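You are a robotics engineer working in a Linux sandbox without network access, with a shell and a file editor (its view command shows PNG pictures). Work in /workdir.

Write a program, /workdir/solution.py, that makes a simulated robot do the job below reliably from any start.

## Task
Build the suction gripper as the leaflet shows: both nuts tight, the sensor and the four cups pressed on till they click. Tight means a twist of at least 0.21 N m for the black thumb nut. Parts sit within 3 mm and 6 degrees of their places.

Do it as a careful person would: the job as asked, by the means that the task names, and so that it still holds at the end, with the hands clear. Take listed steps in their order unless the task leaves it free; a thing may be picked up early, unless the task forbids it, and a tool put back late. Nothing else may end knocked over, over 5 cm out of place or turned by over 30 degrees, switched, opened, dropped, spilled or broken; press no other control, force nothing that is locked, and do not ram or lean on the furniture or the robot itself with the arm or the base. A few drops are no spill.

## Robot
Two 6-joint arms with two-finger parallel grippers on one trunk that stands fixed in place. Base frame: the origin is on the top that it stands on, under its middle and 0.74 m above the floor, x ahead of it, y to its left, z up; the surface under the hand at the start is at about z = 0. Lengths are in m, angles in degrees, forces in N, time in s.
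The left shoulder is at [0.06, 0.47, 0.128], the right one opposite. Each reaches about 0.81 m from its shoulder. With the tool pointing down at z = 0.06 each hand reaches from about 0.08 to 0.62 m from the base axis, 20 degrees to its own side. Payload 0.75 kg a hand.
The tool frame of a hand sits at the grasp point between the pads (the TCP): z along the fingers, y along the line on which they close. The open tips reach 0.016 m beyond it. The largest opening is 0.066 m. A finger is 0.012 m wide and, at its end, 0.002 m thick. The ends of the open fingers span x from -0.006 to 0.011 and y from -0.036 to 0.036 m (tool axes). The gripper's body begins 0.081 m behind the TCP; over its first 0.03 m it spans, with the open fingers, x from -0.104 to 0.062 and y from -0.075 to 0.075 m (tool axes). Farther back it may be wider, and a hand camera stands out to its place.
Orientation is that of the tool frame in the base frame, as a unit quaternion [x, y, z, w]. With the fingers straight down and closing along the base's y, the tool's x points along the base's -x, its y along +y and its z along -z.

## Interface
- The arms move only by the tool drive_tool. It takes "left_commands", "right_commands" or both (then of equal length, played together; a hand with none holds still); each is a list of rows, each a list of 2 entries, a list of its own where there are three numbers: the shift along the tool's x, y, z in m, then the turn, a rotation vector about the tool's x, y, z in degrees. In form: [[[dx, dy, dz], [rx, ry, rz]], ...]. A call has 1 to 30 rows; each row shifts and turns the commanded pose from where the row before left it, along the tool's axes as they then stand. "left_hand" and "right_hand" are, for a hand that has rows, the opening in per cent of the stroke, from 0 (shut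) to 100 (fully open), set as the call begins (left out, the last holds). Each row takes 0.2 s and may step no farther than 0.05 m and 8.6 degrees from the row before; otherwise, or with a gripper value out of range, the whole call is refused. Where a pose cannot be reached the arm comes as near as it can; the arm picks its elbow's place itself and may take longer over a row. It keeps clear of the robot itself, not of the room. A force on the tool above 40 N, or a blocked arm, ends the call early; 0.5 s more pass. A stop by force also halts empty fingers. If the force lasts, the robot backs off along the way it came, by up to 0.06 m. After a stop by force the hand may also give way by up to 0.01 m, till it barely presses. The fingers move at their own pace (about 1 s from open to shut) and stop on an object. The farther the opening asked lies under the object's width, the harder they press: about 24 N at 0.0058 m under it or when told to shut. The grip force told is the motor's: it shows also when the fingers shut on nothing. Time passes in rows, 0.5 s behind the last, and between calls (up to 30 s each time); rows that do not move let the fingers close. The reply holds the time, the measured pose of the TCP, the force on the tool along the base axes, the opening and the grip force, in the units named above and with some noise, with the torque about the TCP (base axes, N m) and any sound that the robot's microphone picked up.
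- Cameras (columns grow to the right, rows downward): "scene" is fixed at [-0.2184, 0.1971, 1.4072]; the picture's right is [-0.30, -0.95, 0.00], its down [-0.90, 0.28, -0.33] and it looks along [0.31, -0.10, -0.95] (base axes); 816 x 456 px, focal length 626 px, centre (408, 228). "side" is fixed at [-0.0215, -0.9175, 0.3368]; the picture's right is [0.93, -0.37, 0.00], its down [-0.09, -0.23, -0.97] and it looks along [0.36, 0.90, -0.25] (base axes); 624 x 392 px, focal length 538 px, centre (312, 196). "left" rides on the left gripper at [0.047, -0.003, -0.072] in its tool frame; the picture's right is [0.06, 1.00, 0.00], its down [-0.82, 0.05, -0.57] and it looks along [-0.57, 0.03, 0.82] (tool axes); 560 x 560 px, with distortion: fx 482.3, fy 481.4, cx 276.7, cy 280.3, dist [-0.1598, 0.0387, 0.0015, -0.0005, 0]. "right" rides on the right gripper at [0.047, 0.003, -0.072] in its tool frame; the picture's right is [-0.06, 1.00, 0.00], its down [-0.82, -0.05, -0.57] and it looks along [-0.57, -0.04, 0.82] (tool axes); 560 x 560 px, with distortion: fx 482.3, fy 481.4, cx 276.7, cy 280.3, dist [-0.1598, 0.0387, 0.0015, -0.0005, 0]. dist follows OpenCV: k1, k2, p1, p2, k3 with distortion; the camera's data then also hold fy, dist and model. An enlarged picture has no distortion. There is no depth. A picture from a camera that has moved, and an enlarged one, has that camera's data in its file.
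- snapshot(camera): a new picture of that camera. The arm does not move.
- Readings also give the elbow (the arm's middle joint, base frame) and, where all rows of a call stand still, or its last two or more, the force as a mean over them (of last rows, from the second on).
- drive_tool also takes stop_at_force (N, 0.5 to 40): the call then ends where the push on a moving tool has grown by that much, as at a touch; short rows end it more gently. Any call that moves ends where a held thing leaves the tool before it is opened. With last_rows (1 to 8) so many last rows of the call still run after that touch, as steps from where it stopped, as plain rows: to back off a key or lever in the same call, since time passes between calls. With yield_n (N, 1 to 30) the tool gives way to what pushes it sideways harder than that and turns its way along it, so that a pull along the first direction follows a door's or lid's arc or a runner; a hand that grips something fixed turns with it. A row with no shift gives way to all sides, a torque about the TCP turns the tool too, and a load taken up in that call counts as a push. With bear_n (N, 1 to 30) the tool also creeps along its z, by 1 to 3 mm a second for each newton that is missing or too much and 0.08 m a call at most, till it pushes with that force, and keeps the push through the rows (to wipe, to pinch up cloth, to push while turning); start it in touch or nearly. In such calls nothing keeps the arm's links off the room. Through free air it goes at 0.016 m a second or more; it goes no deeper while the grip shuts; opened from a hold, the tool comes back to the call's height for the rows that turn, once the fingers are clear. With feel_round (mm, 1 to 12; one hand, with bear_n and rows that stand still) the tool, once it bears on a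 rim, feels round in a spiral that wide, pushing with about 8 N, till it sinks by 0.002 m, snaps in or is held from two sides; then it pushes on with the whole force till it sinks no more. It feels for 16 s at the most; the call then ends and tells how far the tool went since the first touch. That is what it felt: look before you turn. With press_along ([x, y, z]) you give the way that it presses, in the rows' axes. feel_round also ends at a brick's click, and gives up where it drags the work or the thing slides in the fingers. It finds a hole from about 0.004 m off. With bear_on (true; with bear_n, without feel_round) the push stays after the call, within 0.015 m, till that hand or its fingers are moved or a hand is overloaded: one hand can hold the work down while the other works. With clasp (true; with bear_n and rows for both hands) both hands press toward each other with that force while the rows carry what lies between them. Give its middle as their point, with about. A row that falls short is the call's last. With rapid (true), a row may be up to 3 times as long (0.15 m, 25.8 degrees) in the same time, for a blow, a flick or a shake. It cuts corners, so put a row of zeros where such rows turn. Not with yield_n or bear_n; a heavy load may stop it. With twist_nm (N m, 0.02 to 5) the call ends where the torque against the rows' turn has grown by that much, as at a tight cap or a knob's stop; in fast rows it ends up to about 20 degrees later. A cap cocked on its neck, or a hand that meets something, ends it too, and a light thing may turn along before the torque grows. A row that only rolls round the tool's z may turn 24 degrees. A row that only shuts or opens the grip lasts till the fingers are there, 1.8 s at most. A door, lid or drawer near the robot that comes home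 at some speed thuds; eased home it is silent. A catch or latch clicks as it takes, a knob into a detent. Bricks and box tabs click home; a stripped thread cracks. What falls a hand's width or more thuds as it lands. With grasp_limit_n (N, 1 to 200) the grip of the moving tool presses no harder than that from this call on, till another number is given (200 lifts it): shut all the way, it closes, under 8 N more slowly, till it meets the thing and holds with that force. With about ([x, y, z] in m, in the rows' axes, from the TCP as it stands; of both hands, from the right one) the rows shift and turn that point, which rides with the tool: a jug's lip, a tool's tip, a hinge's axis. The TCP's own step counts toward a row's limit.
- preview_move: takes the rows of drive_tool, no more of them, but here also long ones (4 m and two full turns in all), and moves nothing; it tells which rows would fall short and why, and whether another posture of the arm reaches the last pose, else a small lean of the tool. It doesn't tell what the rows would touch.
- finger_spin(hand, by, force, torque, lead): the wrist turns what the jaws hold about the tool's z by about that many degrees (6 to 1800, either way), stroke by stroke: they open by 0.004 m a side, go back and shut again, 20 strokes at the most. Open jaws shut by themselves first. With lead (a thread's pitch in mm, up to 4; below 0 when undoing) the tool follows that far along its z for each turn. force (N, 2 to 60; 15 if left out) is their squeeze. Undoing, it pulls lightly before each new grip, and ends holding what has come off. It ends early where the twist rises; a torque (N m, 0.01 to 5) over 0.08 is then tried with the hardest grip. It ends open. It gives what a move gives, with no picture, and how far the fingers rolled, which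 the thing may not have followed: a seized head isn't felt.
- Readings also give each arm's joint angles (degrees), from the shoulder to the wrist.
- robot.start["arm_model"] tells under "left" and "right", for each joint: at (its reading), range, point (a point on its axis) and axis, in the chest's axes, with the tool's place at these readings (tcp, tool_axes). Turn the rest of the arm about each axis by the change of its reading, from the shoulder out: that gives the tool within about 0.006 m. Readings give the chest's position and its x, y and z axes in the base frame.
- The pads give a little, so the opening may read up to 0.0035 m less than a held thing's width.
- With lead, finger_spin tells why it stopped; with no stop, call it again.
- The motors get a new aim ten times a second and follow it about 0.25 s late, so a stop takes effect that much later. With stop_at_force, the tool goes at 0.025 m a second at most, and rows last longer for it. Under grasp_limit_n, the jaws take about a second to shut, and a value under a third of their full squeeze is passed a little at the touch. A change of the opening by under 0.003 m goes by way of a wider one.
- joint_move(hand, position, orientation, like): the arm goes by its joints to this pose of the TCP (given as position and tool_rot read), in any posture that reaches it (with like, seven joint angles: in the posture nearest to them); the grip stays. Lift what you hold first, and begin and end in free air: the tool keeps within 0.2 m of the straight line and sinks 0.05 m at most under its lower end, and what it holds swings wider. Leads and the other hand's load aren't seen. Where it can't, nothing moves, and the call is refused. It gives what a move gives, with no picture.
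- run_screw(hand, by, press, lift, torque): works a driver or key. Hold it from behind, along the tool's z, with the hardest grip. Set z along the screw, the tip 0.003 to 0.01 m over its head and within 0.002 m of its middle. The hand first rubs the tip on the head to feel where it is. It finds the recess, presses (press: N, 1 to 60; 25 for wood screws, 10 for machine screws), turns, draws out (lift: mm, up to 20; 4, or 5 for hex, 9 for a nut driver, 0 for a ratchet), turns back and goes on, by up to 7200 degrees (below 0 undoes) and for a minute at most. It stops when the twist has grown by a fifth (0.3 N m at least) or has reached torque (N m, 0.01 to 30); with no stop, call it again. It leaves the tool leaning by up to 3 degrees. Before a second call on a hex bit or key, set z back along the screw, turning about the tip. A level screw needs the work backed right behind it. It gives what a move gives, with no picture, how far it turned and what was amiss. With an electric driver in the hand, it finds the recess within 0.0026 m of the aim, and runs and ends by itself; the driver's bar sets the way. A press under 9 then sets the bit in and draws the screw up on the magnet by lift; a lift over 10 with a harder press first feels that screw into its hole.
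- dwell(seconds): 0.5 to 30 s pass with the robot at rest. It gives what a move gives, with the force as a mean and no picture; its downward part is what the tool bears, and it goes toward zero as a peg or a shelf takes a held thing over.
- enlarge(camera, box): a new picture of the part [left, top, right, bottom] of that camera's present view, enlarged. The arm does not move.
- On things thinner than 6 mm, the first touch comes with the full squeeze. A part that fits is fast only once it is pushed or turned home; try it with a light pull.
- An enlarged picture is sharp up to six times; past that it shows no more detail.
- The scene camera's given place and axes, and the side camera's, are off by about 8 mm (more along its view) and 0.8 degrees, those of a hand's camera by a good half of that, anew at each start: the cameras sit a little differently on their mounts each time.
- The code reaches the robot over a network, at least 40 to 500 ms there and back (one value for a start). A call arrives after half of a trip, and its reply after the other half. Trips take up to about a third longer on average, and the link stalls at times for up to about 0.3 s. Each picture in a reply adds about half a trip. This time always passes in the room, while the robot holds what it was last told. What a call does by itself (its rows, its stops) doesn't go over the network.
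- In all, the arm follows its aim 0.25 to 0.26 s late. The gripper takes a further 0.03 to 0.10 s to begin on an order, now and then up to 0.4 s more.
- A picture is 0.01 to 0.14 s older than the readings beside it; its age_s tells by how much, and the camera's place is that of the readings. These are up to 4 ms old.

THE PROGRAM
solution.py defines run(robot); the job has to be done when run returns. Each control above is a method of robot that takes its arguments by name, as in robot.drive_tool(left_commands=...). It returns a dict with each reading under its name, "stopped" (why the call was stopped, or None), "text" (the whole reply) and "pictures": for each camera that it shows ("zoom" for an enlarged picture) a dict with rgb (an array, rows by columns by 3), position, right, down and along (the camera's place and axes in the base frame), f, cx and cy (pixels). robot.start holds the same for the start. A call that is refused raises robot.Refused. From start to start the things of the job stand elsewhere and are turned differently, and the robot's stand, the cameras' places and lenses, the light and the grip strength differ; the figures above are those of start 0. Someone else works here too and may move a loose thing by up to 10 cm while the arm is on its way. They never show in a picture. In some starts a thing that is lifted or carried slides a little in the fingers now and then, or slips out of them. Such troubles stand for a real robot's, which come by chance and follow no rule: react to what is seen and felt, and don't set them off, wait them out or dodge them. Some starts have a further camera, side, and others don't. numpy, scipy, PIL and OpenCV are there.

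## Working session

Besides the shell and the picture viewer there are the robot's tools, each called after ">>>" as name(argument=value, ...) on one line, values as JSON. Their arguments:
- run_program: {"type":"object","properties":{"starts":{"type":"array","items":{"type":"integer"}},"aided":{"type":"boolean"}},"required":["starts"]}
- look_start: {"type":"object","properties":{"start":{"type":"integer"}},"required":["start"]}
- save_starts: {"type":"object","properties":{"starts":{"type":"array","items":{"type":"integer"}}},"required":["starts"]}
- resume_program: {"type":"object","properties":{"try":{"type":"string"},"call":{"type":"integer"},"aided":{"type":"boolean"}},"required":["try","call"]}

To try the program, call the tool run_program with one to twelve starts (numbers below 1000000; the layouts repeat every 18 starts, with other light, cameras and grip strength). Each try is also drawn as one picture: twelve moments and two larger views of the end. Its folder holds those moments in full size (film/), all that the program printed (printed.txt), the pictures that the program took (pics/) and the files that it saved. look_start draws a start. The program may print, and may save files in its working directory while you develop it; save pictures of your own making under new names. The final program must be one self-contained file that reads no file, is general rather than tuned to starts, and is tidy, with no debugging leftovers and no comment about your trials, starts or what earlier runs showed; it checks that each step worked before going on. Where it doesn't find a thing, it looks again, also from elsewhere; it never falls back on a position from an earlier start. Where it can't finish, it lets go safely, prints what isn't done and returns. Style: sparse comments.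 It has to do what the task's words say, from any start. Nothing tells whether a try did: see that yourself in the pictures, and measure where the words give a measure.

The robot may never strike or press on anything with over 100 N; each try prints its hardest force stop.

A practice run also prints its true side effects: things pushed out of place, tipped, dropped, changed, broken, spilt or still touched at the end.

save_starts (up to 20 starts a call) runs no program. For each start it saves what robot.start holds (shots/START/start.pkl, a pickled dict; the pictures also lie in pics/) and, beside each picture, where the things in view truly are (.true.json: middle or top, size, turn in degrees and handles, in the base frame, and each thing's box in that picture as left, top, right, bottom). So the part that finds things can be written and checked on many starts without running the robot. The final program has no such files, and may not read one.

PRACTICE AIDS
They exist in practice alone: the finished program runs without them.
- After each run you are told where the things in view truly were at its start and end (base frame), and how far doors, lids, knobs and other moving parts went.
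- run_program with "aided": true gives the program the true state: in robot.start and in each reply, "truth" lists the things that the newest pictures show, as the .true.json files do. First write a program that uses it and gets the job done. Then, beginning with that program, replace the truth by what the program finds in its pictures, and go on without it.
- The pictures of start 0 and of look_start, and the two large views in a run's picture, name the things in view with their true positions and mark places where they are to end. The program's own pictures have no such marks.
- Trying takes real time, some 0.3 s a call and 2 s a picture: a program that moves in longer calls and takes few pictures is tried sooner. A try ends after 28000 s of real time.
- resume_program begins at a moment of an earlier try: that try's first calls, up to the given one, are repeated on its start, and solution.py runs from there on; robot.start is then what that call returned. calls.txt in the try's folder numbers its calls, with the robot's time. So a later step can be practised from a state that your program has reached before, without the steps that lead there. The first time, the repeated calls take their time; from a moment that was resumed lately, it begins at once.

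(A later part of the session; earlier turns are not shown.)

```bash
cd /workdir/dev; cat p9_job.py
```

```text
# ---------------------------------------------------------------- the job

RELAY_COST = 2.5
CLEAR = 40 * MM
TIGHT = 0.21
PINCHED = 26 * MM
FINGERTIP = (4.6, 0, 17)


def prices(reaches):
    return np.array([reach.cost + reach.grip.cost / 2 if reach else np.inf for reach in reaches])


def cheapest(reaches, what):
    if not any(reaches):
        raise Trouble("no way to reach " + what)
    return reaches[prices(reaches).argmin()]


class Job(Cell):
    def build(self):
        self.set_up()
        self.explore()
        for step in self.steps:
            while not all(seat.done for seat in step):
                stock = [part.middle() for part in self.loose if part.kind is step[0].kind] or [np.zeros(3)]
                self.complete(max((seat for seat in step if not seat.done),
                                  key=lambda seat: np.linalg.norm(self.place(seat)[:3, 3] - np.mean(stock, 0))))

    def complete(self, seat):
        for attempt in range(7):
            try:
                if attempt:
                    self.recover()
                if not seat.filled:
                    self.clear_under(seat)
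                    self.fit(self.fetch(seat), seat)
                if seat.kind not in CLICKING or self.unlatched():
                    self.review(seat)
                if seat.kind is NUT:
                    self.screw_down(seat)
                self.secure(seat)
                seat.done = True
                return
            except (Trouble, ValueError, self.robot.Refused) as trouble:
                reason = trouble
                for arm in self.arms:
                    arm.shunned += [] if arm.goal is None else [arm.goal]
        raise Hopeless("%s: %s" % (seat.kind.name, reason))

    def place(self, seat):
        return self.body() @ seat.pose()

    def reaches(self, kind, T, grips, without=None, focus=None, arms=None):
        rooms = [self.room(arm, without) for arm in arms or self.arms]
        return [room.reach(kind, T, grip, focus) for room in rooms for grip in grips]

    def plan(self, seat, parts):
        """Chooses a part and a way to take it; also tells how to set it down, if it cannot go straight to the seat."""
        kind = seat.kind
        ends = prices(self.reaches(kind, self.place(seat), kind.grips, focus=self.body()[:3, 3]))
        ends += np.tile(kind.fitting_costs, 2)
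        picks = [self.reaches(kind, part.T, kind.grips, part) for part in parts]
        taking = np.array([prices(pick) + 2 * part.failures for part, pick in zip(parts, picks)])
        part = parts[taking.min(1).argmin()]
        stops, risks, onward, via = [], [], ends, np.full((1, len(ends)), np.inf)
        for slant in kind.leans[kind.leans < 2]:
            if (taking + onward).min() < taking.min() + ends.min() + RELAY_COST * (1 + (slant > 0)) + 0.5:
                break
            for spot, attitude in itertools.product(self.free_spots(part), kind.attitudes(8)):
                if attitude[0] == slant:
                    stops.append(self.reaches(kind, kind.resting(spot, *attitude), kind.grips))
                    risks.append(RELAY_COST + 1.5 * (slant > 0))
            table = np.array([prices(stop) for stop in stops]).reshape(-1, len(ends))
            for _ in range(3 * bool(stops)):
                via = table + ((table + onward).min(1) + risks)[:, None]
                onward = np.minimum(ends, via.min(0))
        index, hold = np.unravel_index((taking + onward).argmin(), taking.shape)
        if not np.isfinite(taking[index, hold] + onward[hold]):
            return parts[index], None, None
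        return parts[index], picks[index][hold], stops[via[:, hold].argmin()][hold] if onward[hold] < ends[hold] else None

    def fetch(self, seat):
        """Gets a part into a hand that can take it to the seat, by way of the table if need be."""
        kind = seat.kind
        for _ in range(9):
            parts = [part for part in self.loose if part.kind is kind] or self.search(kind)
            part, pick, _ = self.plan(seat, parts)
            if not self.inspect(part, pick and pick.arm) or part.kind is not kind:
                continue
            _, pick, drop = self.plan(seat, [part])
            if not pick:
                self.make_room(part)
            elif self.grasp(part, pick):
                if not drop:
                    return pick.arm
                self.put(drop)
        raise Trouble("could not get hold of one")

    def move_aside(self, part):
        """Takes a part to a roomy place; tells whether there was a way to take it."""
        if part not in self.loose or not self.inspect(part):
            return False
        picks = self.reaches(part.kind, part.T, part.kind.grips, part)
        if any(picks):
            pick = cheapest(picks, "it")
            if self.grasp(part, pick):
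                self.set_aside(pick.arm)
        return any(picks)

    def make_room(self, part):
        others = sorted((other for other in self.loose if other is not part), key=lambda other: other.gap(part.middle()))
        if not any(self.move_aside(other) for other in others if other.gap(part.middle()) < 0.09):
            raise Trouble("no room to take it")

    def clear_under(self, seat):
        """Moves away the small parts that a cross arm would stand over."""
        if seat.kind is CROSS_ARM:
            roof = spatial.cKDTree(apply(self.place(seat), CROSS_ARM.model.skin)[:, :2])
            for part in list(self.loose):
                if part.kind is not CROSS_ARM and roof.query(apply(part.T, part.kind.model.skin)[:, :2])[0].min() < 20 * MM:
                    self.move_aside(part)

    def grasp(self, part, reach):
        """Takes a part up; tells False if it is no longer where it was seen."""
        arm, kind, point = reach.arm, part.kind, reach.grip.point
        part.failures += 1
        self.move(arm, arm.joints(shift(*CLEAR * reach.way) @ reach.tool), reach.opening)
        view = arm.view()
        arm.mask_fingers(view)
        match = fit_on_table(view, kind.model, part.T @ reach.spin, solids_of(self.things(part)), 2.5, 4)
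        if match.support < 0.26 or match.x @ match.x > 20:
            return False
        tool = match.T @ inverse(reach.grip.G)
        if reach.way[2] > 0.99:
            arm.approach(tool, point, 20 * MM, 1.5 * MM)
        else:
            arm.line(shift(*22 * MM * reach.way) @ tool, 6 * MM)
            arm.settle(shift(*22 * MM * reach.way) @ tool, point, 0, 1.5 * MM)
        arm.stroke(tool, point, 1.5 * MM * reach.way, 3 * MM, learn=0.5)
        if np.linalg.norm(arm.settle(tool, point, 0, 1 * MM, tries=4)) > 4.5 * MM:
            self.draw_back(arm, reach.way)
            raise Trouble("something is in the way of the fingers")
        arm.relax(3, opening=0, grasp_limit_n=200)
        if not -4.5 * MM < arm.opening - reach.grip.width < 2 * MM:
            self.let_go(arm, reach.opening, reach.way)
            raise Trouble("the fingers did not close on it")
        self.loose.remove(part)
        arm.grip = reach.grip
        arm.held = Part(kind, arm.squared(inverse(arm.tool()) @ match.T))
        self.draw_back(arm, reach.way)
        self.check_hold(arm, arm.view())
        return True

    def draw_back(self, arm, way=Z, length=CLEAR):
        if way[2] > 0.99:
            arm.stroke(arm.tool(), PAD, length * way, 4 * MM)
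        else:
            arm.line(shift(*length * way) @ arm.tool(), 4 * MM)

    def let_go(self, arm, opening, way=Z):
        arm.rest(2, opening=opening)
        arm.held = None
        self.draw_back(arm, way)

    def check_hold(self, arm, view):
        if arm.opening < arm.grip.width / 3:
            raise Trouble("it has slipped out")
        if not arm.see_held(view):
            raise Trouble("it has shifted in the fingers")

    def put(self, reach):
        """Sets the held part on the table."""
        arm, kind, T = reach.arm, reach.arm.held.kind, reach.tool @ reach.grip.G
        self.move(arm, arm.joints(shift(*CLEAR * reach.way) @ reach.tool))
        arm.see_held(arm.view())
        tool = T @ inverse(arm.held.T)
        arm.approach(tool, PAD, 6 * MM, 2.5 * MM)
        arm.stroke(tool, PAD, -1.5 * MM * Z, 1.5 * MM)
        self.loose.append(Part(kind, T))
        self.let_go(arm, reach.opening, reach.way)

    def set_aside(self, arm):
        kind = arm.held.kind
        spots = self.free_spots(Part(kind, arm.tool() @ arm.held.T))
        for grip, slant in itertools.product((arm.grip._replace(G=arm.held.T), arm.grip), kind.leans):
            drops = [drop for spot in spots for attitude in kind.attitudes(8) if attitude[0] == slant
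                     for drop in self.reaches(kind, kind.resting(spot, *attitude), [grip], arms=[arm])]
            if any(drops):
                arm.held.T = grip.G
                return self.put(cheapest(drops, "the table"))
        raise Trouble("no place to set it down")

    def sight(self, arm, seat, free=True):
        """Measures the held part and the seat in one picture; gives the seat's pose, or None."""
        view = arm.view()
        self.check_hold(arm, view)
        arm.mask_fingers(view)
        match = self.calibration.observe(arm, view, arm.in_hand(), learn=free)
        return arm.camera() @ match.T @ seat.pose() if match.good else None

    def fit(self, arm, seat):
        """Takes the held part to its seat, slides it on, and presses it if it is one that clicks."""
        kind, latched = seat.kind, self.ear.latched
        reach = cheapest(self.reaches(kind, self.place(seat), [arm.grip._replace(G=arm.held.T)],
                                      focus=self.body()[:3, 3], arms=[arm]), "its seat")
        over = arm.joints(shift(z=kind.travel + 25 * MM) @ reach.tool)
        self.move(arm, self.room(arm).raised(over, reach.tool[2, 3] + 0.15 - seat.pose()[2, 3]))
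        self.calibration.loosen(1 * MM, 0.7 * DEG)
        T = self.sight(arm, seat)
        if T is None:
            raise Trouble("the body is not where it was")

        def look(free):
            seen = self.sight(arm, seat, free)
            T[:] = T if seen is None else seen

        def goal(height=0.0):
            return shift(z=height) @ T @ reach.spin @ inverse(arm.held.T)

        def foot():
            return (arm.held.T @ inverse(reach.spin))[:3, 3]

        def miss():
            return apply(arm.tool(), foot()) - T[:3, 3]

        def reached(depth):
            return self.ear.latched > latched or miss()[2] < kind.travel - depth and np.hypot(*miss()[:2]) < 5 * MM

        def sink(depth, least):
            if not reached(least):
                arm.stroke(goal(), foot(), (kind.travel - depth) * Z, 1.5 * MM)
                if kind is SPRING:
                    look(False)
            if not reached(least):
                arm.feel_round(4 * MM)
                if self.ear.latched == latched:
                    look(False)
            return reached(least)

        upright_at = 27 * MM * (kind is SPRING)
        for _ in range(5):
            arm.approach(goal(upright_at), foot(), kind.travel - upright_at + 14 * MM, 2.5 * MM)
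            look(True)
            arm.stroke(goal(), foot(), (kind.travel + 4 * MM) * Z, learn=0.5)
            arm.settle(goal(), foot(), kind.travel + 4 * MM, 0.55 * MM)
            if all(sink(*stage) for stage in kind.stages):
                break
            self.draw_back(arm, length=max(kind.travel - miss()[2], 0) + 18 * MM)
        else:
            raise Trouble("it does not go on")
        if kind in (CROSS_ARM, SPRING):
            arm.stroke(goal(), foot(), (2 if kind is SPRING else -2) * MM * Z, 2 * MM)
        if kind is CROSS_ARM:
            for angle in (2, -2, 3.5, -3.5):
                if miss()[2] > 2.5 * MM:
                    arm.stroke(nudge(goal(), np.r_[0, 0, 0, Z * angle * DEG], T[:3, 3]), foot(), -2 * MM * Z)
        self.fill(seat)
        self.last_seen[kind] = T[:3, 3] * (1, 1, 0)
        if kind in CLICKING:
            self.press_till_click(arm, foot(), (6, 9, 11.5, 14))
        self.let_go(arm, reach.opening)

    def unlatched(self):
        return sum(seat.filled and seat.kind in CLICKING for seat in self.seats) > self.ear.latched

    def press_till_click(self, arm, point, forces):
        latched, start = self.ear.latched, apply(arm.tool(), point)
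        for force in forces:
            if self.unlatched() and self.ear.latched == latched and np.linalg.norm(apply(arm.tool(), point) - start) < 6 * MM:
                arm.press(force, point)

    def secure(self, seat):
        """Presses on the parts that click, the nearest first, till each one has clicked and stayed."""
        for other in sorted(self.seats, key=lambda other: np.linalg.norm((other.pose() - seat.pose())[:3, 3])):
            if other.filled and other.kind in CLICKING and self.unlatched():
                self.push_home(other)
        if self.unlatched():
            raise Trouble("no click")

    def push_home(self, seat):
        """Presses on a part's top with the shut fingers."""
        pokes = grips(0, seat.kind.height / MM, range(-40, 41, 10), FINGERTIP)
        reach = cheapest(self.reaches(seat.kind, shift(z=4 * MM) @ self.place(seat), pokes, focus=self.body()[:3, 3]), "its top")
        arm, point = reach.arm, reach.grip.point
        self.move(arm, arm.joints(shift(z=30 * MM) @ reach.tool), 0)
        view = arm.view()
        arm.mask_fingers(view)
        self.calibration.observe(arm, view)
        tool = self.place(seat) @ reach.spin @ inverse(reach.grip.G)
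        arm.approach(tool, point, 4 * MM, 1 * MM)
        arm.stroke(tool, point, -3 * MM * Z)
        self.press_till_click(arm, point, (5, 8, 11, 14, 17, 20))
        self.draw_back(arm)

    def measure(self, seat, view, body, lift=0.0):
        """The pose of a seat's part in the body's frame, if it shows there; body is the body's pose in the view."""
        others = self.assembly(other for other in self.seats if other.filled and other is not seat)
        T = body @ shift(z=lift) @ seat.pose()
        modes = np.kron(np.eye(2), T[:3, :3]) * (0.8, 0.8, 3, 1.5, 1.5, 2) * POSE_UNITS
        match = locate(view, seat.kind.model, T, modes, others.solids.moved(body))
        return inverse(body) @ match.T if match.support > 0.27 else None

    def review(self, seat, screwed=False):
        """Checks by a picture that a part sits in its seat; a nut may stand higher till it is screwed down."""
        lift, play = (4 * MM, 6.5) if seat.kind is NUT and not screwed else (0, 5 if seat.kind is SPRING else 3)
        looks = 0
        for swing in (0, 60, -60, 120, -120):
            self.calibration.loosen(3 * MM, 2 * DEG)
            top = apply(self.place(seat), (seat.kind.height + 14 * MM) * Z)
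            arm = min(self.arms, key=lambda arm: np.linalg.norm(top - arm.shoulder))
            arm, view = self.look_at(top, 0.17, [arm], azimuth=bearing(top - arm.shoulder) + swing * DEG, tilt=18 * DEG)
            arm.mask_fingers(view)
            body = self.calibration.observe(arm, view)
            looks += body.good
            T = self.measure(seat, view, body.T, lift) if body.good else None
            if T is not None and (np.abs(difference(T, shift(z=lift) @ seat.pose())) < (3, 3, play, 6, 6, 6) * POSE_UNITS).all():
                if seat.kind is CROSS_ARM:
                    seat.offset = upright(T, seat.offset[2, 3])
                    self.fill(seat)
                return
        if looks < 3:
            raise Trouble("the body is not where it was")
        self.fill(seat, False)
        raise Trouble("it is not in its seat")

    def centre_on(self, arm, T):
        """Finds the nut near T and brings the tool onto its axis, with the open fingers round its head."""
        view = arm.view()
        arm.mask_fingers(view)
        for across in (1.5, 7):
            match = max((fit_on_table(view, KNOB, pose(about_z(a * DEG), T[:3, 3]), Solids(), across, 6) for a in (0, 15)),
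                        key=lambda match: match.score)
            if match.support > 0.35:
                break
        else:
            raise Trouble("the nut is out of sight")
        point = 11 * MM * Z
        R = turn(np.cross(arm.tool()[:3, 2], -Z)) @ arm.tool()[:3, :3]
        tool = pose(R, match.T[:3, 3] + 11.5 * MM * Z - R @ point)
        gap = np.abs(difference(tool, arm.tool()))
        if gap[2] > 10 * MM:
            arm.approach(tool, point, 2 * MM, 1 * MM)
        elif (gap > np.repeat([2, 1.2], 3) * POSE_UNITS).any():
            arm.stroke(tool, point, learn=0.5)
        arm.settle(tool, point, 0, 0.8 * MM, 1.5 * MM, tries=5)
        return match.T

    def spin(self, arm, pace, idle):
        """Turns the pinched nut on by one stroke, noting the twist of its free run; tells whether it resists."""
        for _ in range(3):
            reply = arm.roll(min(90 * DEG, 135 * DEG - arm.q[5]), pace, twist_nm=0.12)
            if reply["stopped"] or arm.twist > np.median(idle) + 0.15 or arm.opening < PINCHED:
                return True
            idle.append(arm.twist)
        return False

    def tighten(self, arm, friction):
        """Twists on in small steps; tells whether the nut has borne well over what makes it tight."""
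        twists = [0] * 5
        while len(twists) < 27 and arm.opening > PINCHED:
            arm.roll(1.5 * DEG)
            twists.append(arm.twist - friction)
            if np.mean(twists[-2:]) > 1.45 * TIGHT or np.mean(twists[-6:]) > 1.2 * TIGHT:
                return True
            if len(twists) > 14 and np.mean(twists[-4:]) < 0.3 * TIGHT:
                break
        return False

    def screw_down(self, seat):
        """Spins a nut down stroke by stroke and tightens it."""
        T = shift(z=5 * MM) @ self.place(seat)
        self.fill(seat, False)
        reaches = self.reaches(NUT, T, NUT.grips[:1], focus=self.body()[:3, 3])
        self.fill(seat)
        reach = cheapest(reaches, "the nut")
        arm, loose, idle = reach.arm, 44 * MM, [0.05]
        self.move(arm, np.r_[arm.joints(shift(z=27 * MM) @ reach.tool)[:5], -135 * DEG], loose)
        self.calibration.loosen(4 * MM, 4 * DEG)
        bottom, down = self.place(seat)[2, 3], np.array([0, 1, 0, 0, 0, 0])
        for _ in range(18):
            T = self.centre_on(arm, T)
            rest = T[2, 3] - bottom
            arm.send([arm.lead(arm.q + down * 0.25 * DEG * (rest > 6.9 * MM), down)] * 4, opening=0, grasp_limit_n=200)
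            start = arm.q[5]
            if self.spin(arm, (20 if rest > 2.2 * MM else 7) * DEG, idle) and arm.opening > PINCHED:
                if rest > 3.5 * MM:
                    arm.roll(max(start - arm.q[5], -120 * DEG))
                elif self.tighten(arm, max(np.median(idle), 0.04)):
                    break
            if arm.opening > PINCHED:
                arm.send([arm.lead(arm.q, -down)] * 2, opening=loose)
            else:
                self.let_go(arm, loose)
            arm.roll(-45 * DEG * ((arm.q[5] + 160 * DEG) // (45 * DEG)))
        else:
            raise Trouble("the nut does not get tight")
        self.let_go(arm, loose)
        self.review(seat, screwed=True)
        self.review(min(self.steps[0], key=lambda under: abs(under.offset[0, 3] - seat.offset[0, 3])))

    def recover(self):
        """Gets the hands clear and empty, and makes sure where the body stands."""
        for arm in self.arms:
            self.free_hand(arm)
        self.find_body()
        while self.dropped:
            arm, view = self.look_at(self.dropped.pop(), 0.3)
            arm.mask_fingers(view)
            self.survey(arm, view)

    def free_hand(self, arm):
        arm.rest(opening=None if arm.held or arm.opening < 3 * MM else arm.opening + 8 * MM)
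        if arm.held and arm.opening < arm.grip.width / 3:
            self.dropped.append(arm.tool()[:3, 3] * (1, 1, 0))
            self.last_seen[arm.held.kind], arm.held = self.dropped[-1], None
        if self.room(arm).slack(arm.q, arm.opening) < 10 * MM:
            self.draw_back(arm)
        if arm.held:
            self.set_aside(arm)

    def find_body(self):
        for attempt in range(4):
            if attempt:
                self.park()
                x, y, yaw = self.calibration.x[-3:]
                seen = scan([self.scene()], self.calibration.model, (x - 0.13, x + 0.13), (y - 0.13, y + 0.13),
                            yaw + np.arange(-90, 90, 4) * DEG, 4 * MM)[0][1]
                self.calibration.x[-3:] = *seen[:2, 3], bearing(seen[:3, 0])
            self.calibration.loosen(*((18 * MM, 3 * DEG) if attempt else (5 * MM, 4 * DEG)))
            arm, view = self.look_at(self.body()[:3, 3] + 0.08 * Z, 0.25, tilt=8 * attempt * DEG)
            arm.mask_fingers(view)
            if self.calibration.observe(arm, view).good:
                return
        raise Trouble("the body is not to be found")

    def finish(self):
        """Leaves the hands empty and clear, and tells what is not done."""
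        for arm in self.arms if self.calibration else ():
            try:
                self.free_hand(arm)
                self.travel(arm, self.parking(arm))
            except (Trouble, self.robot.Refused) as trouble:
                print("The %s hand is not parked: %s" % (arm.name, trouble))
        left = collections.Counter(seat.kind.name for seat in self.seats if not (seat.done and seat.filled))
        print("Not done: " + ", ".join("%d x %s" % (n, name) for name, n in left.items()) if left else "Done.")


def run(robot):
    job = Job(robot)
    try:
        job.build()
    except Exception as trouble:
        print("Stopped:", trouble)
    job.finish()
```

>>> run_program(starts=[66,67,68,69,70,71,72,73,74,75,76,77], aided=true)

```text
start 66: the program ran to its end; ended at 2336 s after 893 calls; force stops 0; side effects: none; picture: runs/029_start66/film.png
truly, at the start (base frame, m): gripper body middle [0.159, -0.052, 0.044], turned -107.0 degrees; blue cross arm middle [0.253, 0.157, 0.028], turned -102.0 degrees; blue cross arm middle [0.318, -0.038, 0.028], turned 159.0 degrees; stem spring middle [0.323, 0.267, 0.026], turned 58.0 degrees; stem spring middle [0.385, 0.285, 0.014], turned -97.0 degrees; stem spring middle [0.153, 0.33, 0.014], turned 155.0 degrees; stem spring middle [0.212, 0.246, 0.014], turned -167.0 degrees; black thumb nut middle [0.409, 0.394, 0.011], turned 29.0 degrees; black thumb nut middle [0.11, 0.178, 0.011], turned -177.0 degrees; green suction cup middle [0.128, -0.235, 0.019], turned 88.0 degrees; green suction cup middle [0.162, -0.322, 0.019], turned 98.0 degrees; green suction cup middle [0.369, -0.253, 0.031], turned -60.0 degrees; green suction cup middle [0.199, -0.394, 0.019], turned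 54.0 degrees; sheet sensor middle [0.213, -0.223, 0.046], turned 34.0 degrees; cup board middle [0.28, -0.27, 0.013], turned -90.0 degrees; leaflet middle [0.514, -0.025, 0.133], turned -90.0 degrees
truly, at the end (base frame, m): gripper body middle [0.159, -0.052, 0.044], turned -108.0 degrees; blue cross arm middle [0.18, 0.014, 0.088], turned 73.0 degrees; blue cross arm middle [0.138, -0.119, 0.088], turned -107.0 degrees; stem spring middle [0.072, -0.099, 0.09], turned 65.0 degrees; stem spring middle [0.245, -0.006, 0.09], turned -28.0 degrees; stem spring middle [0.115, 0.035, 0.09], turned -69.0 degrees; stem spring middle [0.202, -0.138, 0.09], turned 7.0 degrees; black thumb nut middle [0.18, 0.015, 0.087], turned 147.0 degrees; black thumb nut middle [0.137, -0.119, 0.087], turned 18.0 degrees; green suction cup middle [0.245, -0.006, 0.124], turned -80.0 degrees; green suction cup middle [0.115, -0.339, 0.016], turned -39.0 degrees; green suction cup middle [0.115, 0.035, 0.124], turned 163.0 degrees; green suction cup middle [0.073, -0.099, 0.124], turned 23.0 degrees; sheet sensor middle [0.159, -0.052, 0.096], turned -73.0 degrees; spring board middle [0.275, 0.31, 0.012], turned -90.0 degrees; cup board middle [0.28, -0.27, 0.013], turned -90.0 degrees
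Stopped: cup: no room to take it
Not done: 1 x cup
{'found13': 1, 'DROP': 4, 'it has slipped out': 4, 'feel thumb nut': 1, 'feel sensor': 1, 'feel spring': 1, 'feel cup': 2, 'no room to take it': 7, 'cup: no room to take it': 1} cpu 902 197

start 67: the program ran to its end; ended at 2827 s after 1059 calls; force stops 0; side effects: none; picture: runs/029_start67/film.png
truly, at the start (base frame, m): gripper body middle [0.326, -0.01, 0.044], turned 83.0 degrees; blue cross arm middle [0.296, 0.14, 0.028], turned -96.0 degrees; blue cross arm middle [0.372, 0.232, 0.028], turned -83.0 degrees; stem spring middle [0.265, 0.422, 0.014], turned 44.0 degrees; stem spring middle [0.309, 0.284, 0.007], turned 173.0 degrees; stem spring middle [0.483, 0.254, 0.014], turned -169.0 degrees; stem spring middle [0.356, 0.482, 0.014], turned -16.0 degrees; black thumb nut middle [0.508, 0.44, 0.011], turned 45.0 degrees; black thumb nut middle [0.438, 0.474, 0.011], turned 34.0 degrees; green suction cup middle [0.335, -0.307, 0.019], turned 171.0 degrees; green suction cup middle [0.401, -0.336, 0.019], turned 142.0 degrees; green suction cup middle [0.449, -0.043, 0.019], turned -159.0 degrees; green suction cup middle [0.466, 0.046, 0.019], turned 141.0 degrees; sheet sensor middle [0.255, -0.287, 0.034], turned -26.0 degrees; cup board middle [0.38, -0.22, 0.013], turned -90.0 degrees; spring board middle [0.375, 0.36, 0.012], turned -90.0 degrees
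truly, at the end (base frame, m): gripper body middle [0.327, -0.01, 0.044], turned 85.0 degrees; blue cross arm middle [0.32, -0.079, 0.088], turned -95.0 degrees; blue cross arm middle [0.334, 0.059, 0.088], turned -95.0 degrees; stem spring middle [0.252, -0.073, 0.09], turned -173.0 degrees; stem spring middle [0.401, 0.053, 0.09], turned 139.0 degrees; stem spring middle [0.388, -0.086, 0.09], turned 95.0 degrees; stem spring middle [0.267, 0.065, 0.09], turned 78.0 degrees; black thumb nut middle [0.333, 0.06, 0.087], turned 10.0 degrees; black thumb nut middle [0.321, -0.08, 0.087], turned 121.0 degrees; green suction cup middle [0.253, -0.073, 0.124], turned -59.0 degrees; green suction cup middle [0.266, 0.065, 0.124], turned -103.0 degrees; green suction cup middle [0.388, -0.085, 0.124], turned -179.0 degrees; green suction cup middle [0.439, 0.051, 0.016], turned 116.0 degrees; sheet sensor middle [0.327, -0.01, 0.096], turned -142.0 degrees; spring board middle [0.375, 0.36, 0.012], turned -90.0 degrees; cup board middle [0.38, -0.22, 0.013], turned -90.0 degrees
Stopped: cup: no room to take it
Not done: 1 x cup
{'found13': 1, 'DROP': 5, 'it has slipped out': 5, 'feel cross arm': 1, 'feel thumb nut': 1, 'the body is not where it was': 1, 'feel spring': 3, 'feel cup': 1, 'no room to take it': 6, 'cup: no room to take it': 1} cpu 1029 207

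start 68: the program ran to its end; ended at 1964 s after 874 calls; force stops 0; side effects: none; picture: runs/029_start68/film.png
truly, at the start (base frame, m): gripper body middle [0.273, -0.009, 0.044], turned -84.0 degrees; blue cross arm middle [0.356, 0.137, 0.028], turned -89.0 degrees; blue cross arm middle [0.288, 0.22, 0.028], turned 93.0 degrees; stem spring middle [0.353, 0.399, 0.014], turned -140.0 degrees; stem spring middle [0.205, 0.178, 0.014], turned -174.0 degrees; stem spring middle [0.166, 0.115, 0.014], turned 157.0 degrees; stem spring middle [0.165, 0.338, 0.014], turned -81.0 degrees; black thumb nut middle [0.405, 0.053, 0.011], turned 68.0 degrees; black thumb nut middle [0.251, 0.434, 0.011], turned -117.0 degrees; green suction cup middle [0.299, -0.21, 0.019], turned 17.0 degrees; green suction cup middle [0.397, -0.269, 0.031], turned -128.0 degrees; green suction cup middle [0.163, -0.205, 0.019], turned -9.0 degrees; green suction cup middle [0.393, -0.445, 0.019], turned 134.0 degrees; sheet sensor middle [0.237, -0.173, 0.034], turned 151.0 degrees; spring board middle [0.325, 0.31, 0.012], turned -90.0 degrees; leaflet middle [0.564, -0.025, 0.133], turned -90.0 degrees
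truly, at the end (base frame, m): gripper body middle [0.274, -0.004, 0.044], turned -82.0 degrees; blue cross arm middle [0.284, -0.074, 0.088], turned -82.0 degrees; blue cross arm middle [0.264, 0.065, 0.088], turned 98.0 degrees; stem spring middle [0.35, -0.064, 0.09], turned -29.0 degrees; stem spring middle [0.332, 0.074, 0.09], turned 55.0 degrees; stem spring middle [0.216, -0.084, 0.09], turned 135.0 degrees; stem spring middle [0.197, 0.056, 0.09], turned 115.0 degrees; black thumb nut middle [0.283, -0.074, 0.087], turned -153.0 degrees; black thumb nut middle [0.264, 0.065, 0.087], turned 122.0 degrees; green suction cup middle [0.217, -0.084, 0.124], turned -11.0 degrees; green suction cup middle [0.197, 0.057, 0.124], turned -15.0 degrees; green suction cup middle [0.332, 0.074, 0.124], turned -47.0 degrees; green suction cup middle [0.351, -0.064, 0.124], turned 60.0 degrees; sheet sensor middle [0.274, -0.004, 0.096], turned -82.0 degrees; spring board middle [0.325, 0.31, 0.012], turned -90.0 degrees; cup board middle [0.34, -0.307, 0.013], turned -91.0 degrees
Done.
{'found13': 1, 'DROP': 4, 'it has slipped out': 4, 'feel spring': 2, 'feel cup': 3} cpu 556 222

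start 69: the program ran to its end; ended at 1497 s after 458 calls; force stops 0; side effects: none; picture: runs/029_start69/film.png
truly, at the start (base frame, m): gripper body middle [0.2, -0.041, 0.044], turned 41.0 degrees; blue cross arm middle [0.236, 0.127, 0.028], turned -100.0 degrees; blue cross arm middle [0.15, 0.258, 0.028], turned -2.0 degrees; stem spring middle [0.356, 0.291, 0.026], turned 58.0 degrees; stem spring middle [0.349, -0.038, 0.014], turned 94.0 degrees; stem spring middle [0.37, 0.231, 0.026], turned 26.0 degrees; stem spring middle [0.282, 0.21, 0.026], turned -134.0 degrees; black thumb nut middle [0.497, 0.271, 0.011], turned 17.0 degrees; black thumb nut middle [0.311, 0.409, 0.011], turned -61.0 degrees; green suction cup middle [0.21, -0.296, 0.031], turned -67.0 degrees; green suction cup middle [0.404, -0.144, 0.019], turned -76.0 degrees; green suction cup middle [0.366, -0.283, 0.031], turned 106.0 degrees; green suction cup middle [0.312, -0.398, 0.019], turned 162.0 degrees; sheet sensor middle [0.412, -0.089, 0.034], turned -170.0 degrees; cup board middle [0.268, -0.256, 0.013], turned -90.0 degrees; leaflet middle [0.547, -0.014, 0.133], turned -88.0 degrees
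truly, at the end (base frame, m): gripper body middle [0.2, -0.039, 0.044], turned 40.0 degrees; blue cross arm middle [0.147, -0.085, 0.088], turned 40.0 degrees; blue cross arm middle [0.253, 0.005, 0.088], turned -140.0 degrees; stem spring middle [0.356, 0.291, 0.026], turned 58.0 degrees; stem spring middle [0.349, -0.038, 0.014], turned 94.0 degrees; stem spring middle [0.37, 0.231, 0.026], turned 26.0 degrees; stem spring middle [0.282, 0.21, 0.026], turned -134.0 degrees; black thumb nut middle [0.11, 0.025, 0.012], turned -98.0 degrees; black thumb nut middle [0.147, -0.084, 0.087], turned -174.0 degrees; green suction cup middle [0.21, -0.296, 0.031], turned -67.0 degrees; green suction cup middle [0.404, -0.144, 0.019], turned -76.0 degrees; green suction cup middle [0.366, -0.283, 0.031], turned 106.0 degrees; green suction cup middle [0.312, -0.398, 0.019], turned 162.0 degrees; sheet sensor middle [0.412, -0.089, 0.034], turned -170.0 degrees; spring board middle [0.307, 0.265, 0.012], turned -76.0 degrees; cup board middle [0.268, -0.256, 0.013], turned -90.0 degrees
Stopped: thumb nut: no room to take it
Not done: 1 x thumb nut, 1 x sensor, 4 x spring, 4 x cup
{'found13': 1, 'DROP': 2, 'it has slipped out': 2, 'no room to take it': 7, 'thumb nut: no room to take it': 1} cpu 1151 203

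start 70: the program ran to its end; ended at 1886 s after 817 calls; force stops 0; side effects: none; picture: runs/029_start70/film.png
truly, at the start (base frame, m): gripper body middle [0.238, -0.038, 0.044], turned -82.0 degrees; blue cross arm middle [0.272, 0.145, 0.028], turned 81.0 degrees; blue cross arm middle [0.32, 0.205, 0.028], turned -91.0 degrees; stem spring middle [0.429, 0.287, 0.014], turned -76.0 degrees; stem spring middle [0.222, 0.296, 0.014], turned -132.0 degrees; stem spring middle [0.264, 0.237, 0.007], turned 177.0 degrees; stem spring middle [0.374, 0.086, 0.014], turned -40.0 degrees; black thumb nut middle [0.344, 0.412, 0.011], turned 117.0 degrees; black thumb nut middle [0.488, 0.311, 0.011], turned -13.0 degrees; green suction cup middle [0.392, 0.014, 0.019], turned -132.0 degrees; green suction cup middle [0.193, -0.331, 0.019], turned -108.0 degrees; green suction cup middle [0.276, -0.403, 0.019], turned -153.0 degrees; green suction cup middle [0.412, -0.314, 0.031], turned 76.0 degrees; sheet sensor middle [0.436, -0.097, 0.034], turned -91.0 degrees; cup board middle [0.34, -0.247, 0.013], turned -95.0 degrees; spring board middle [0.325, 0.31, 0.012], turned -90.0 degrees
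truly, at the end (base frame, m): gripper body middle [0.239, -0.037, 0.044], turned -81.0 degrees; blue cross arm middle [0.228, 0.032, 0.088], turned 98.0 degrees; blue cross arm middle [0.249, -0.107, 0.088], turned -81.0 degrees; stem spring middle [0.16, 0.022, 0.09], turned 74.0 degrees; stem spring middle [0.181, -0.117, 0.09], turned 2.0 degrees; stem spring middle [0.296, 0.042, 0.09], turned -165.0 degrees; stem spring middle [0.316, -0.097, 0.09], turned -20.0 degrees; black thumb nut middle [0.228, 0.032, 0.087], turned 102.0 degrees; black thumb nut middle [0.25, -0.106, 0.087], turned -64.0 degrees; green suction cup middle [0.296, 0.042, 0.124], turned -138.0 degrees; green suction cup middle [0.182, -0.117, 0.124], turned 21.0 degrees; green suction cup middle [0.316, -0.097, 0.124], turned -74.0 degrees; green suction cup middle [0.161, 0.023, 0.124], turned 175.0 degrees; sheet sensor middle [0.239, -0.037, 0.096], turned -44.0 degrees; spring board middle [0.325, 0.31, 0.012], turned -90.0 degrees; cup board middle [0.34, -0.247, 0.013], turned -95.0 degrees
Done.
{'found13': 1, 'feel thumb nut': 1, 'DROP': 2, 'it has slipped out': 2, 'feel spring': 4, 'feel cup': 1} cpu 511 195

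start 71: the program ran to its end; ended at 1045 s after 321 calls; force stops 0; side effects: none; picture: runs/029_start71/film.png
truly, at the start (base frame, m): gripper body middle [0.33, -0.021, 0.044], turned -27.0 degrees; blue cross arm middle [0.207, 0.134, 0.028], turned -91.0 degrees; blue cross arm middle [0.52, 0.319, 0.028], turned -37.0 degrees; stem spring middle [0.215, 0.385, 0.014], turned 140.0 degrees; stem spring middle [0.403, 0.267, 0.026], turned 29.0 degrees; stem spring middle [0.295, 0.189, 0.007], turned -9.0 degrees; stem spring middle [0.278, 0.381, 0.014], turned 131.0 degrees; black thumb nut middle [0.185, 0.187, 0.011], turned -15.0 degrees; black thumb nut middle [0.27, 0.253, 0.023], turned -6.0 degrees; green suction cup middle [0.268, -0.241, 0.031], turned 70.0 degrees; green suction cup middle [0.185, -0.279, 0.031], turned 71.0 degrees; green suction cup middle [0.339, -0.321, 0.019], turned 24.0 degrees; green suction cup middle [0.304, -0.389, 0.019], turned 4.0 degrees; sheet sensor middle [0.17, -0.115, 0.034], turned -53.0 degrees; spring board middle [0.323, 0.256, 0.012], turned -99.0 degrees; cup board middle [0.279, -0.229, 0.013], turned -95.0 degrees
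truly, at the end (base frame, m): gripper body middle [0.33, -0.021, 0.044], turned -27.0 degrees; blue cross arm middle [0.392, -0.053, 0.088], turned 153.0 degrees; blue cross arm middle [0.52, 0.319, 0.028], turned -37.0 degrees; stem spring middle [0.215, 0.385, 0.014], turned 140.0 degrees; stem spring middle [0.403, 0.267, 0.026], turned 29.0 degrees; stem spring middle [0.295, 0.189, 0.007], turned -9.0 degrees; stem spring middle [0.278, 0.381, 0.014], turned 131.0 degrees; black thumb nut middle [0.185, 0.187, 0.011], turned -15.0 degrees; black thumb nut middle [0.27, 0.253, 0.023], turned -6.0 degrees; green suction cup middle [0.268, -0.241, 0.031], turned 70.0 degrees; green suction cup middle [0.185, -0.279, 0.031], turned 71.0 degrees; green suction cup middle [0.339, -0.321, 0.019], turned 24.0 degrees; green suction cup middle [0.304, -0.389, 0.019], turned 4.0 degrees; sheet sensor middle [0.17, -0.115, 0.034], turned -53.0 degrees; spring board middle [0.323, 0.256, 0.012], turned -99.0 degrees; cup board middle [0.279, -0.229, 0.013], turned -95.0 degrees
Stopped: no cross arm is to be found
Not done: 1 x cross arm, 2 x thumb nut, 1 x sensor, 4 x spring, 4 x cup
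{'found13': 1, 'DROP': 1, 'it has slipped out': 1, 'no free way for the left arm': 1, 'no cross arm is to be found': 1} cpu 419 194

start 72: the program ran to its end; ended at 2421 s after 942 calls; force stops 0; side effects: none; picture: runs/029_start72/film.png
truly, at the start (base frame, m): gripper body middle [0.291, 0.017, 0.044], turned -5.0 degrees; blue cross arm middle [0.229, 0.131, 0.028], turned -89.0 degrees; blue cross arm middle [0.363, 0.213, 0.028], turned -86.0 degrees; stem spring middle [0.43, 0.412, 0.014], turned 62.0 degrees; stem spring middle [0.456, 0.326, 0.014], turned -109.0 degrees; stem spring middle [0.259, 0.279, 0.026], turned 18.0 degrees; stem spring middle [0.184, 0.314, 0.014], turned 28.0 degrees; black thumb nut middle [0.491, 0.257, 0.011], turned 106.0 degrees; black thumb nut middle [0.38, 0.431, 0.011], turned -101.0 degrees; green suction cup middle [0.305, -0.306, 0.031], turned -120.0 degrees; green suction cup middle [0.234, -0.39, 0.019], turned -124.0 degrees; green suction cup middle [0.408, -0.435, 0.019], turned -173.0 degrees; green suction cup middle [0.353, -0.231, 0.031], turned -77.0 degrees; sheet sensor middle [0.379, -0.119, 0.034], turned -78.0 degrees; leaflet middle [0.541, -0.052, 0.133], turned -89.0 degrees; spring board middle [0.324, 0.327, 0.012], turned -93.0 degrees
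truly, at the end (base frame, m): gripper body middle [0.293, 0.014, 0.044], turned -5.0 degrees; blue cross arm middle [0.363, 0.008, 0.088], turned -5.0 degrees; blue cross arm middle [0.223, 0.02, 0.088], turned -5.0 degrees; stem spring middle [0.229, 0.088, 0.09], turned 167.0 degrees; stem spring middle [0.367, 0.075, 0.09], turned -116.0 degrees; stem spring middle [0.218, -0.047, 0.09], turned -88.0 degrees; stem spring middle [0.357, -0.06, 0.09], turned 162.0 degrees; black thumb nut middle [0.363, 0.008, 0.087], turned 163.0 degrees; black thumb nut middle [0.223, 0.02, 0.087], turned -36.0 degrees; green suction cup middle [0.217, -0.047, 0.124], turned 137.0 degrees; green suction cup middle [0.368, 0.075, 0.124], turned 171.0 degrees; green suction cup middle [0.357, -0.06, 0.124], turned 33.0 degrees; green suction cup middle [0.229, 0.088, 0.124], turned 9.0 degrees; sheet sensor middle [0.293, 0.014, 0.096], turned -128.0 degrees; spring board middle [0.324, 0.327, 0.012], turned -93.0 degrees; cup board middle [0.323, -0.295, 0.013], turned -92.0 degrees
Done.
{'found13': 1, 'DROP': 4, 'it has slipped out': 4, 'feel thumb nut': 1, 'feel spring': 1, 'the body is not where it was': 1} cpu 789 198

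start 73: the program ran to its end; ended at 2659 s after 1096 calls; force stops 0; side effects: none; picture: runs/029_start73/film.png
truly, at the start (base frame, m): gripper body middle [0.309, -0.051, 0.044], turned 139.0 degrees; blue cross arm middle [0.117, 0.187, 0.028], turned 180.0 degrees; blue cross arm middle [0.255, 0.177, 0.028], turned 82.0 degrees; stem spring middle [0.443, 0.126, 0.014], turned -177.0 degrees; stem spring middle [0.351, 0.379, 0.014], turned 103.0 degrees; stem spring middle [0.229, 0.393, 0.007], turned 179.0 degrees; stem spring middle [0.453, 0.229, 0.014], turned 94.0 degrees; black thumb nut middle [0.479, 0.336, 0.011], turned 53.0 degrees; black thumb nut middle [0.23, 0.423, 0.011], turned -64.0 degrees; green suction cup middle [0.237, -0.38, 0.019], turned 159.0 degrees; green suction cup middle [0.385, -0.408, 0.019], turned -100.0 degrees; green suction cup middle [0.166, -0.29, 0.019], turned -102.0 degrees; green suction cup middle [0.208, -0.22, 0.019], turned 84.0 degrees; sheet sensor middle [0.216, -0.325, 0.034], turned -144.0 degrees; cup board middle [0.33, -0.27, 0.013], turned -90.0 degrees; leaflet middle [0.564, -0.025, 0.133], turned -90.0 degrees
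truly, at the end (base frame, m): gripper body middle [0.314, -0.045, 0.044], turned 142.0 degrees; blue cross arm middle [0.258, -0.001, 0.088], turned 142.0 degrees; blue cross arm middle [0.369, -0.088, 0.088], turned 142.0 degrees; stem spring middle [0.411, -0.036, 0.09], turned 119.0 degrees; stem spring middle [0.217, -0.055, 0.09], turned -7.0 degrees; stem spring middle [0.301, 0.052, 0.09], turned -160.0 degrees; stem spring middle [0.327, -0.142, 0.09], turned 80.0 degrees; black thumb nut middle [0.259, -0.001, 0.087], turned -47.0 degrees; black thumb nut middle [0.369, -0.088, 0.087], turned 134.0 degrees; green suction cup middle [0.217, -0.055, 0.124], turned -44.0 degrees; green suction cup middle [0.327, -0.141, 0.124], turned -42.0 degrees; green suction cup middle [0.411, -0.035, 0.124], turned 69.0 degrees; green suction cup middle [0.3, 0.053, 0.124], turned 150.0 degrees; sheet sensor middle [0.314, -0.045, 0.096], turned -94.0 degrees; spring board middle [0.31, 0.308, 0.012], turned -91.0 degrees; cup board middle [0.33, -0.27, 0.013], turned -90.0 degrees
Done.
{'found13': 1, 'DROP': 4, 'it has slipped out': 4, 'feel cross arm': 1, 'feel thumb nut': 1, 'feel sensor': 1, 'feel spring': 2, 'feel cup': 4} cpu 933 198

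start 74: the program ran to its end; ended at 3312 s after 1171 calls; force stops 0; side effects: none; picture: runs/029_start74/film.png
truly, at the start (base frame, m): gripper body middle [0.303, -0.018, 0.044], turned -92.0 degrees; blue cross arm middle [0.287, 0.137, 0.028], turned -99.0 degrees; blue cross arm middle [0.251, 0.198, 0.028], turned -91.0 degrees; stem spring middle [0.156, 0.146, 0.014], turned 29.0 degrees; stem spring middle [0.165, 0.317, 0.014], turned 144.0 degrees; stem spring middle [0.172, 0.35, 0.014], turned 73.0 degrees; stem spring middle [0.36, 0.398, 0.007], turned -13.0 degrees; black thumb nut middle [0.432, 0.289, 0.014], turned -87.0 degrees; black thumb nut middle [0.285, 0.354, 0.024], turned 165.0 degrees; green suction cup middle [0.271, -0.39, 0.019], turned -33.0 degrees; green suction cup middle [0.393, -0.281, 0.019], turned -123.0 degrees; green suction cup middle [0.352, -0.188, 0.019], turned 10.0 degrees; green suction cup middle [0.141, -0.144, 0.019], turned 150.0 degrees; sheet sensor middle [0.14, -0.299, 0.034], turned -13.0 degrees; cup board middle [0.278, -0.264, 0.013], turned -94.0 degrees; leaflet middle [0.507, -0.008, 0.133], turned -90.0 degrees
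truly, at the end (base frame, m): gripper body middle [0.304, -0.016, 0.044], turned -91.0 degrees; blue cross arm middle [0.306, 0.054, 0.088], turned -91.0 degrees; blue cross arm middle [0.303, -0.086, 0.088], turned 89.0 degrees; stem spring middle [0.371, -0.087, 0.09], turned 175.0 degrees; stem spring middle [0.236, -0.085, 0.09], turned -22.0 degrees; stem spring middle [0.374, 0.052, 0.09], turned -38.0 degrees; stem spring middle [0.454, 0.456, 0.014], turned 23.0 degrees; black thumb nut middle [0.303, -0.086, 0.087], turned -45.0 degrees; black thumb nut middle [0.306, 0.054, 0.087], turned 91.0 degrees; green suction cup middle [0.271, -0.39, 0.019], turned -33.0 degrees; green suction cup middle [0.393, -0.281, 0.019], turned -123.0 degrees; green suction cup middle [0.352, -0.188, 0.019], turned 10.0 degrees; green suction cup middle [0.141, -0.144, 0.019], turned 150.0 degrees; sheet sensor middle [0.304, -0.016, 0.096], turned 91.0 degrees; spring board middle [0.329, 0.324, 0.012], turned -103.0 degrees; cup board middle [0.278, -0.264, 0.013], turned -94.0 degrees
Stopped: CAP
Not done: 1 x spring, 4 x cup
{'found13': 1, 'DROP': 2, 'it has slipped out': 2, 'feel thumb nut': 3, 'it has shifted in the fingers': 1, 'the fingers did not close on i': 4, 'it is not in its seat': 1, 'could not get hold of one': 1} cpu 1187 222

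start 75: the program ran to its end; ended at 159 s after 67 calls; force stops 0; side effects: none; picture: runs/029_start75/film.png
truly, at the start (base frame, m): gripper body middle [0.247, 0.03, 0.044], turned 148.0 degrees; blue cross arm middle [0.413, 0.015, 0.028], turned -3.0 degrees; blue cross arm middle [0.32, 0.205, 0.028], turned -91.0 degrees; stem spring middle [0.43, 0.427, 0.014], turned -80.0 degrees; stem spring middle [0.177, 0.193, 0.014], turned 53.0 degrees; stem spring middle [0.279, 0.428, 0.014], turned -158.0 degrees; stem spring middle [0.294, 0.319, 0.026], turned 58.0 degrees; black thumb nut middle [0.439, 0.229, 0.011], turned -150.0 degrees; black thumb nut middle [0.185, 0.267, 0.011], turned 125.0 degrees; green suction cup middle [0.474, -0.317, 0.019], turned -72.0 degrees; green suction cup middle [0.391, -0.17, 0.019], turned -14.0 degrees; green suction cup middle [0.335, -0.395, 0.019], turned -131.0 degrees; green suction cup middle [0.227, -0.344, 0.031], turned -103.0 degrees; sheet sensor middle [0.185, -0.241, 0.034], turned -40.0 degrees; spring board middle [0.366, 0.318, 0.012], turned -82.0 degrees; cup board middle [0.319, -0.297, 0.013], turned -93.0 degrees
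truly, at the end (base frame, m): gripper body middle [0.247, 0.03, 0.044], turned 148.0 degrees; blue cross arm middle [0.413, 0.015, 0.028], turned -3.0 degrees; blue cross arm middle [0.32, 0.205, 0.028], turned -91.0 degrees; stem spring middle [0.43, 0.427, 0.014], turned -80.0 degrees; stem spring middle [0.177, 0.193, 0.014], turned 53.0 degrees; stem spring middle [0.279, 0.428, 0.014], turned -158.0 degrees; stem spring middle [0.294, 0.319, 0.026], turned 58.0 degrees; black thumb nut middle [0.439, 0.229, 0.011], turned -150.0 degrees; black thumb nut middle [0.185, 0.267, 0.011], turned 125.0 degrees; green suction cup middle [0.474, -0.317, 0.019], turned -72.0 degrees; green suction cup middle [0.391, -0.17, 0.019], turned -14.0 degrees; green suction cup middle [0.335, -0.395, 0.019], turned -131.0 degrees; green suction cup middle [0.227, -0.344, 0.031], turned -103.0 degrees; sheet sensor middle [0.185, -0.241, 0.034], turned -40.0 degrees; spring board middle [0.366, 0.318, 0.012], turned -82.0 degrees; cup board middle [0.319, -0.297, 0.013], turned -93.0 degrees
Stopped: the body is not to be found
Not done: 2 x cross arm, 2 x thumb nut, 1 x sensor, 4 x spring, 4 x cup
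{'the body is not to be found': 1} cpu 44 208

start 76: the program ran to its end; ended at 2057 s after 734 calls; force stops 0; side effects: none; picture: runs/029_start76/film.png
truly, at the start (base frame, m): gripper body middle [0.268, -0.017, 0.044], turned 90.0 degrees; blue cross arm middle [0.044, 0.114, 0.028], turned 78.0 degrees; blue cross arm middle [0.196, 0.222, 0.028], turned -122.0 degrees; stem spring middle [0.257, 0.42, 0.026], turned -56.0 degrees; stem spring middle [0.314, 0.447, 0.014], turned 95.0 degrees; stem spring middle [0.216, 0.34, 0.026], turned -113.0 degrees; stem spring middle [0.318, 0.155, 0.014], turned 179.0 degrees; black thumb nut middle [0.414, 0.379, 0.011], turned 150.0 degrees; black thumb nut middle [0.37, 0.472, 0.011], turned -115.0 degrees; green suction cup middle [0.137, -0.029, 0.019], turned 113.0 degrees; green suction cup middle [0.292, -0.181, 0.031], turned 18.0 degrees; green suction cup middle [0.158, -0.102, 0.019], turned 87.0 degrees; green suction cup middle [0.374, -0.164, 0.031], turned 39.0 degrees; sheet sensor middle [0.314, -0.313, 0.034], turned -87.0 degrees; leaflet middle [0.518, -0.002, 0.133], turned -91.0 degrees; cup board middle [0.28, -0.22, 0.013], turned -90.0 degrees
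truly, at the end (base frame, m): gripper body middle [0.268, -0.017, 0.044], turned 90.0 degrees; blue cross arm middle [0.268, -0.087, 0.088], turned -90.0 degrees; blue cross arm middle [0.269, 0.053, 0.088], turned 90.0 degrees; stem spring middle [0.257, 0.42, 0.026], turned -56.0 degrees; stem spring middle [0.314, 0.447, 0.014], turned 95.0 degrees; stem spring middle [0.216, 0.34, 0.026], turned -113.0 degrees; stem spring middle [0.318, 0.155, 0.014], turned 179.0 degrees; black thumb nut middle [0.268, 0.053, 0.087], turned -40.0 degrees; black thumb nut middle [0.269, -0.087, 0.087], turned 19.0 degrees; green suction cup middle [0.137, -0.029, 0.019], turned 113.0 degrees; green suction cup middle [0.292, -0.181, 0.031], turned 18.0 degrees; green suction cup middle [0.102, -0.175, 0.016], turned 120.0 degrees; green suction cup middle [0.374, -0.164, 0.031], turned 39.0 degrees; sheet sensor middle [0.313, -0.261, 0.021], turned -163.0 degrees; spring board middle [0.278, 0.365, 0.012], turned -92.0 degrees; cup board middle [0.28, -0.22, 0.013], turned -90.0 degrees
Stopped: no sensor is to be found
Not done: 1 x sensor, 4 x spring, 4 x cup
{'found13': 1, 'DROP': 3, 'it has slipped out': 3, 'no sensor is to be found': 1} cpu 839 207

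start 77: the program ran to its end; ended at 1978 s after 864 calls; force stops 0; side effects: none; picture: runs/029_start77/film.png
truly, at the start (base frame, m): gripper body middle [0.275, 0.075, 0.044], turned -90.0 degrees; blue cross arm middle [0.059, 0.196, 0.028], turned 85.0 degrees; blue cross arm middle [0.389, 0.103, 0.028], turned 170.0 degrees; stem spring middle [0.382, 0.281, 0.014], turned -135.0 degrees; stem spring middle [0.295, 0.48, 0.014], turned 30.0 degrees; stem spring middle [0.309, 0.321, 0.014], turned -83.0 degrees; stem spring middle [0.472, 0.335, 0.014], turned -11.0 degrees; black thumb nut middle [0.351, 0.36, 0.023], turned -176.0 degrees; black thumb nut middle [0.177, 0.36, 0.011], turned 58.0 degrees; green suction cup middle [0.302, -0.239, 0.019], turned 154.0 degrees; green suction cup middle [0.161, -0.02, 0.019], turned 129.0 degrees; green suction cup middle [0.158, -0.184, 0.031], turned 126.0 degrees; green suction cup middle [0.227, -0.295, 0.019], turned -164.0 degrees; sheet sensor middle [0.238, -0.179, 0.046], turned -113.0 degrees; cup board middle [0.242, -0.163, 0.013], turned -81.0 degrees; leaflet middle [0.545, 0.071, 0.133], turned -92.0 degrees
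truly, at the end (base frame, m): gripper body middle [0.276, 0.077, 0.044], turned -90.0 degrees; blue cross arm middle [0.276, 0.146, 0.088], turned -90.0 degrees; blue cross arm middle [0.276, 0.006, 0.088], turned 91.0 degrees; stem spring middle [0.344, 0.147, 0.09], turned 22.0 degrees; stem spring middle [0.207, 0.147, 0.09], turned -49.0 degrees; stem spring middle [0.344, 0.006, 0.09], turned -65.0 degrees; stem spring middle [0.208, 0.006, 0.09], turned 144.0 degrees; black thumb nut middle [0.276, 0.007, 0.087], turned 5.0 degrees; black thumb nut middle [0.275, 0.147, 0.087], turned 36.0 degrees; green suction cup middle [0.344, 0.147, 0.124], turned 32.0 degrees; green suction cup middle [0.344, 0.007, 0.124], turned 100.0 degrees; green suction cup middle [0.208, 0.146, 0.124], turned 95.0 degrees; green suction cup middle [0.208, 0.006, 0.124], turned -30.0 degrees; sheet sensor middle [0.276, 0.077, 0.096], turned 156.0 degrees; spring board middle [0.309, 0.407, 0.012], turned -89.0 degrees; cup board middle [0.242, -0.163, 0.013], turned -81.0 degrees
Done.
{'found13': 1, 'DROP': 4, 'it has slipped out': 4, 'feel thumb nut': 1, 'feel spring': 1, 'feel cup': 2} cpu 525 206
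```

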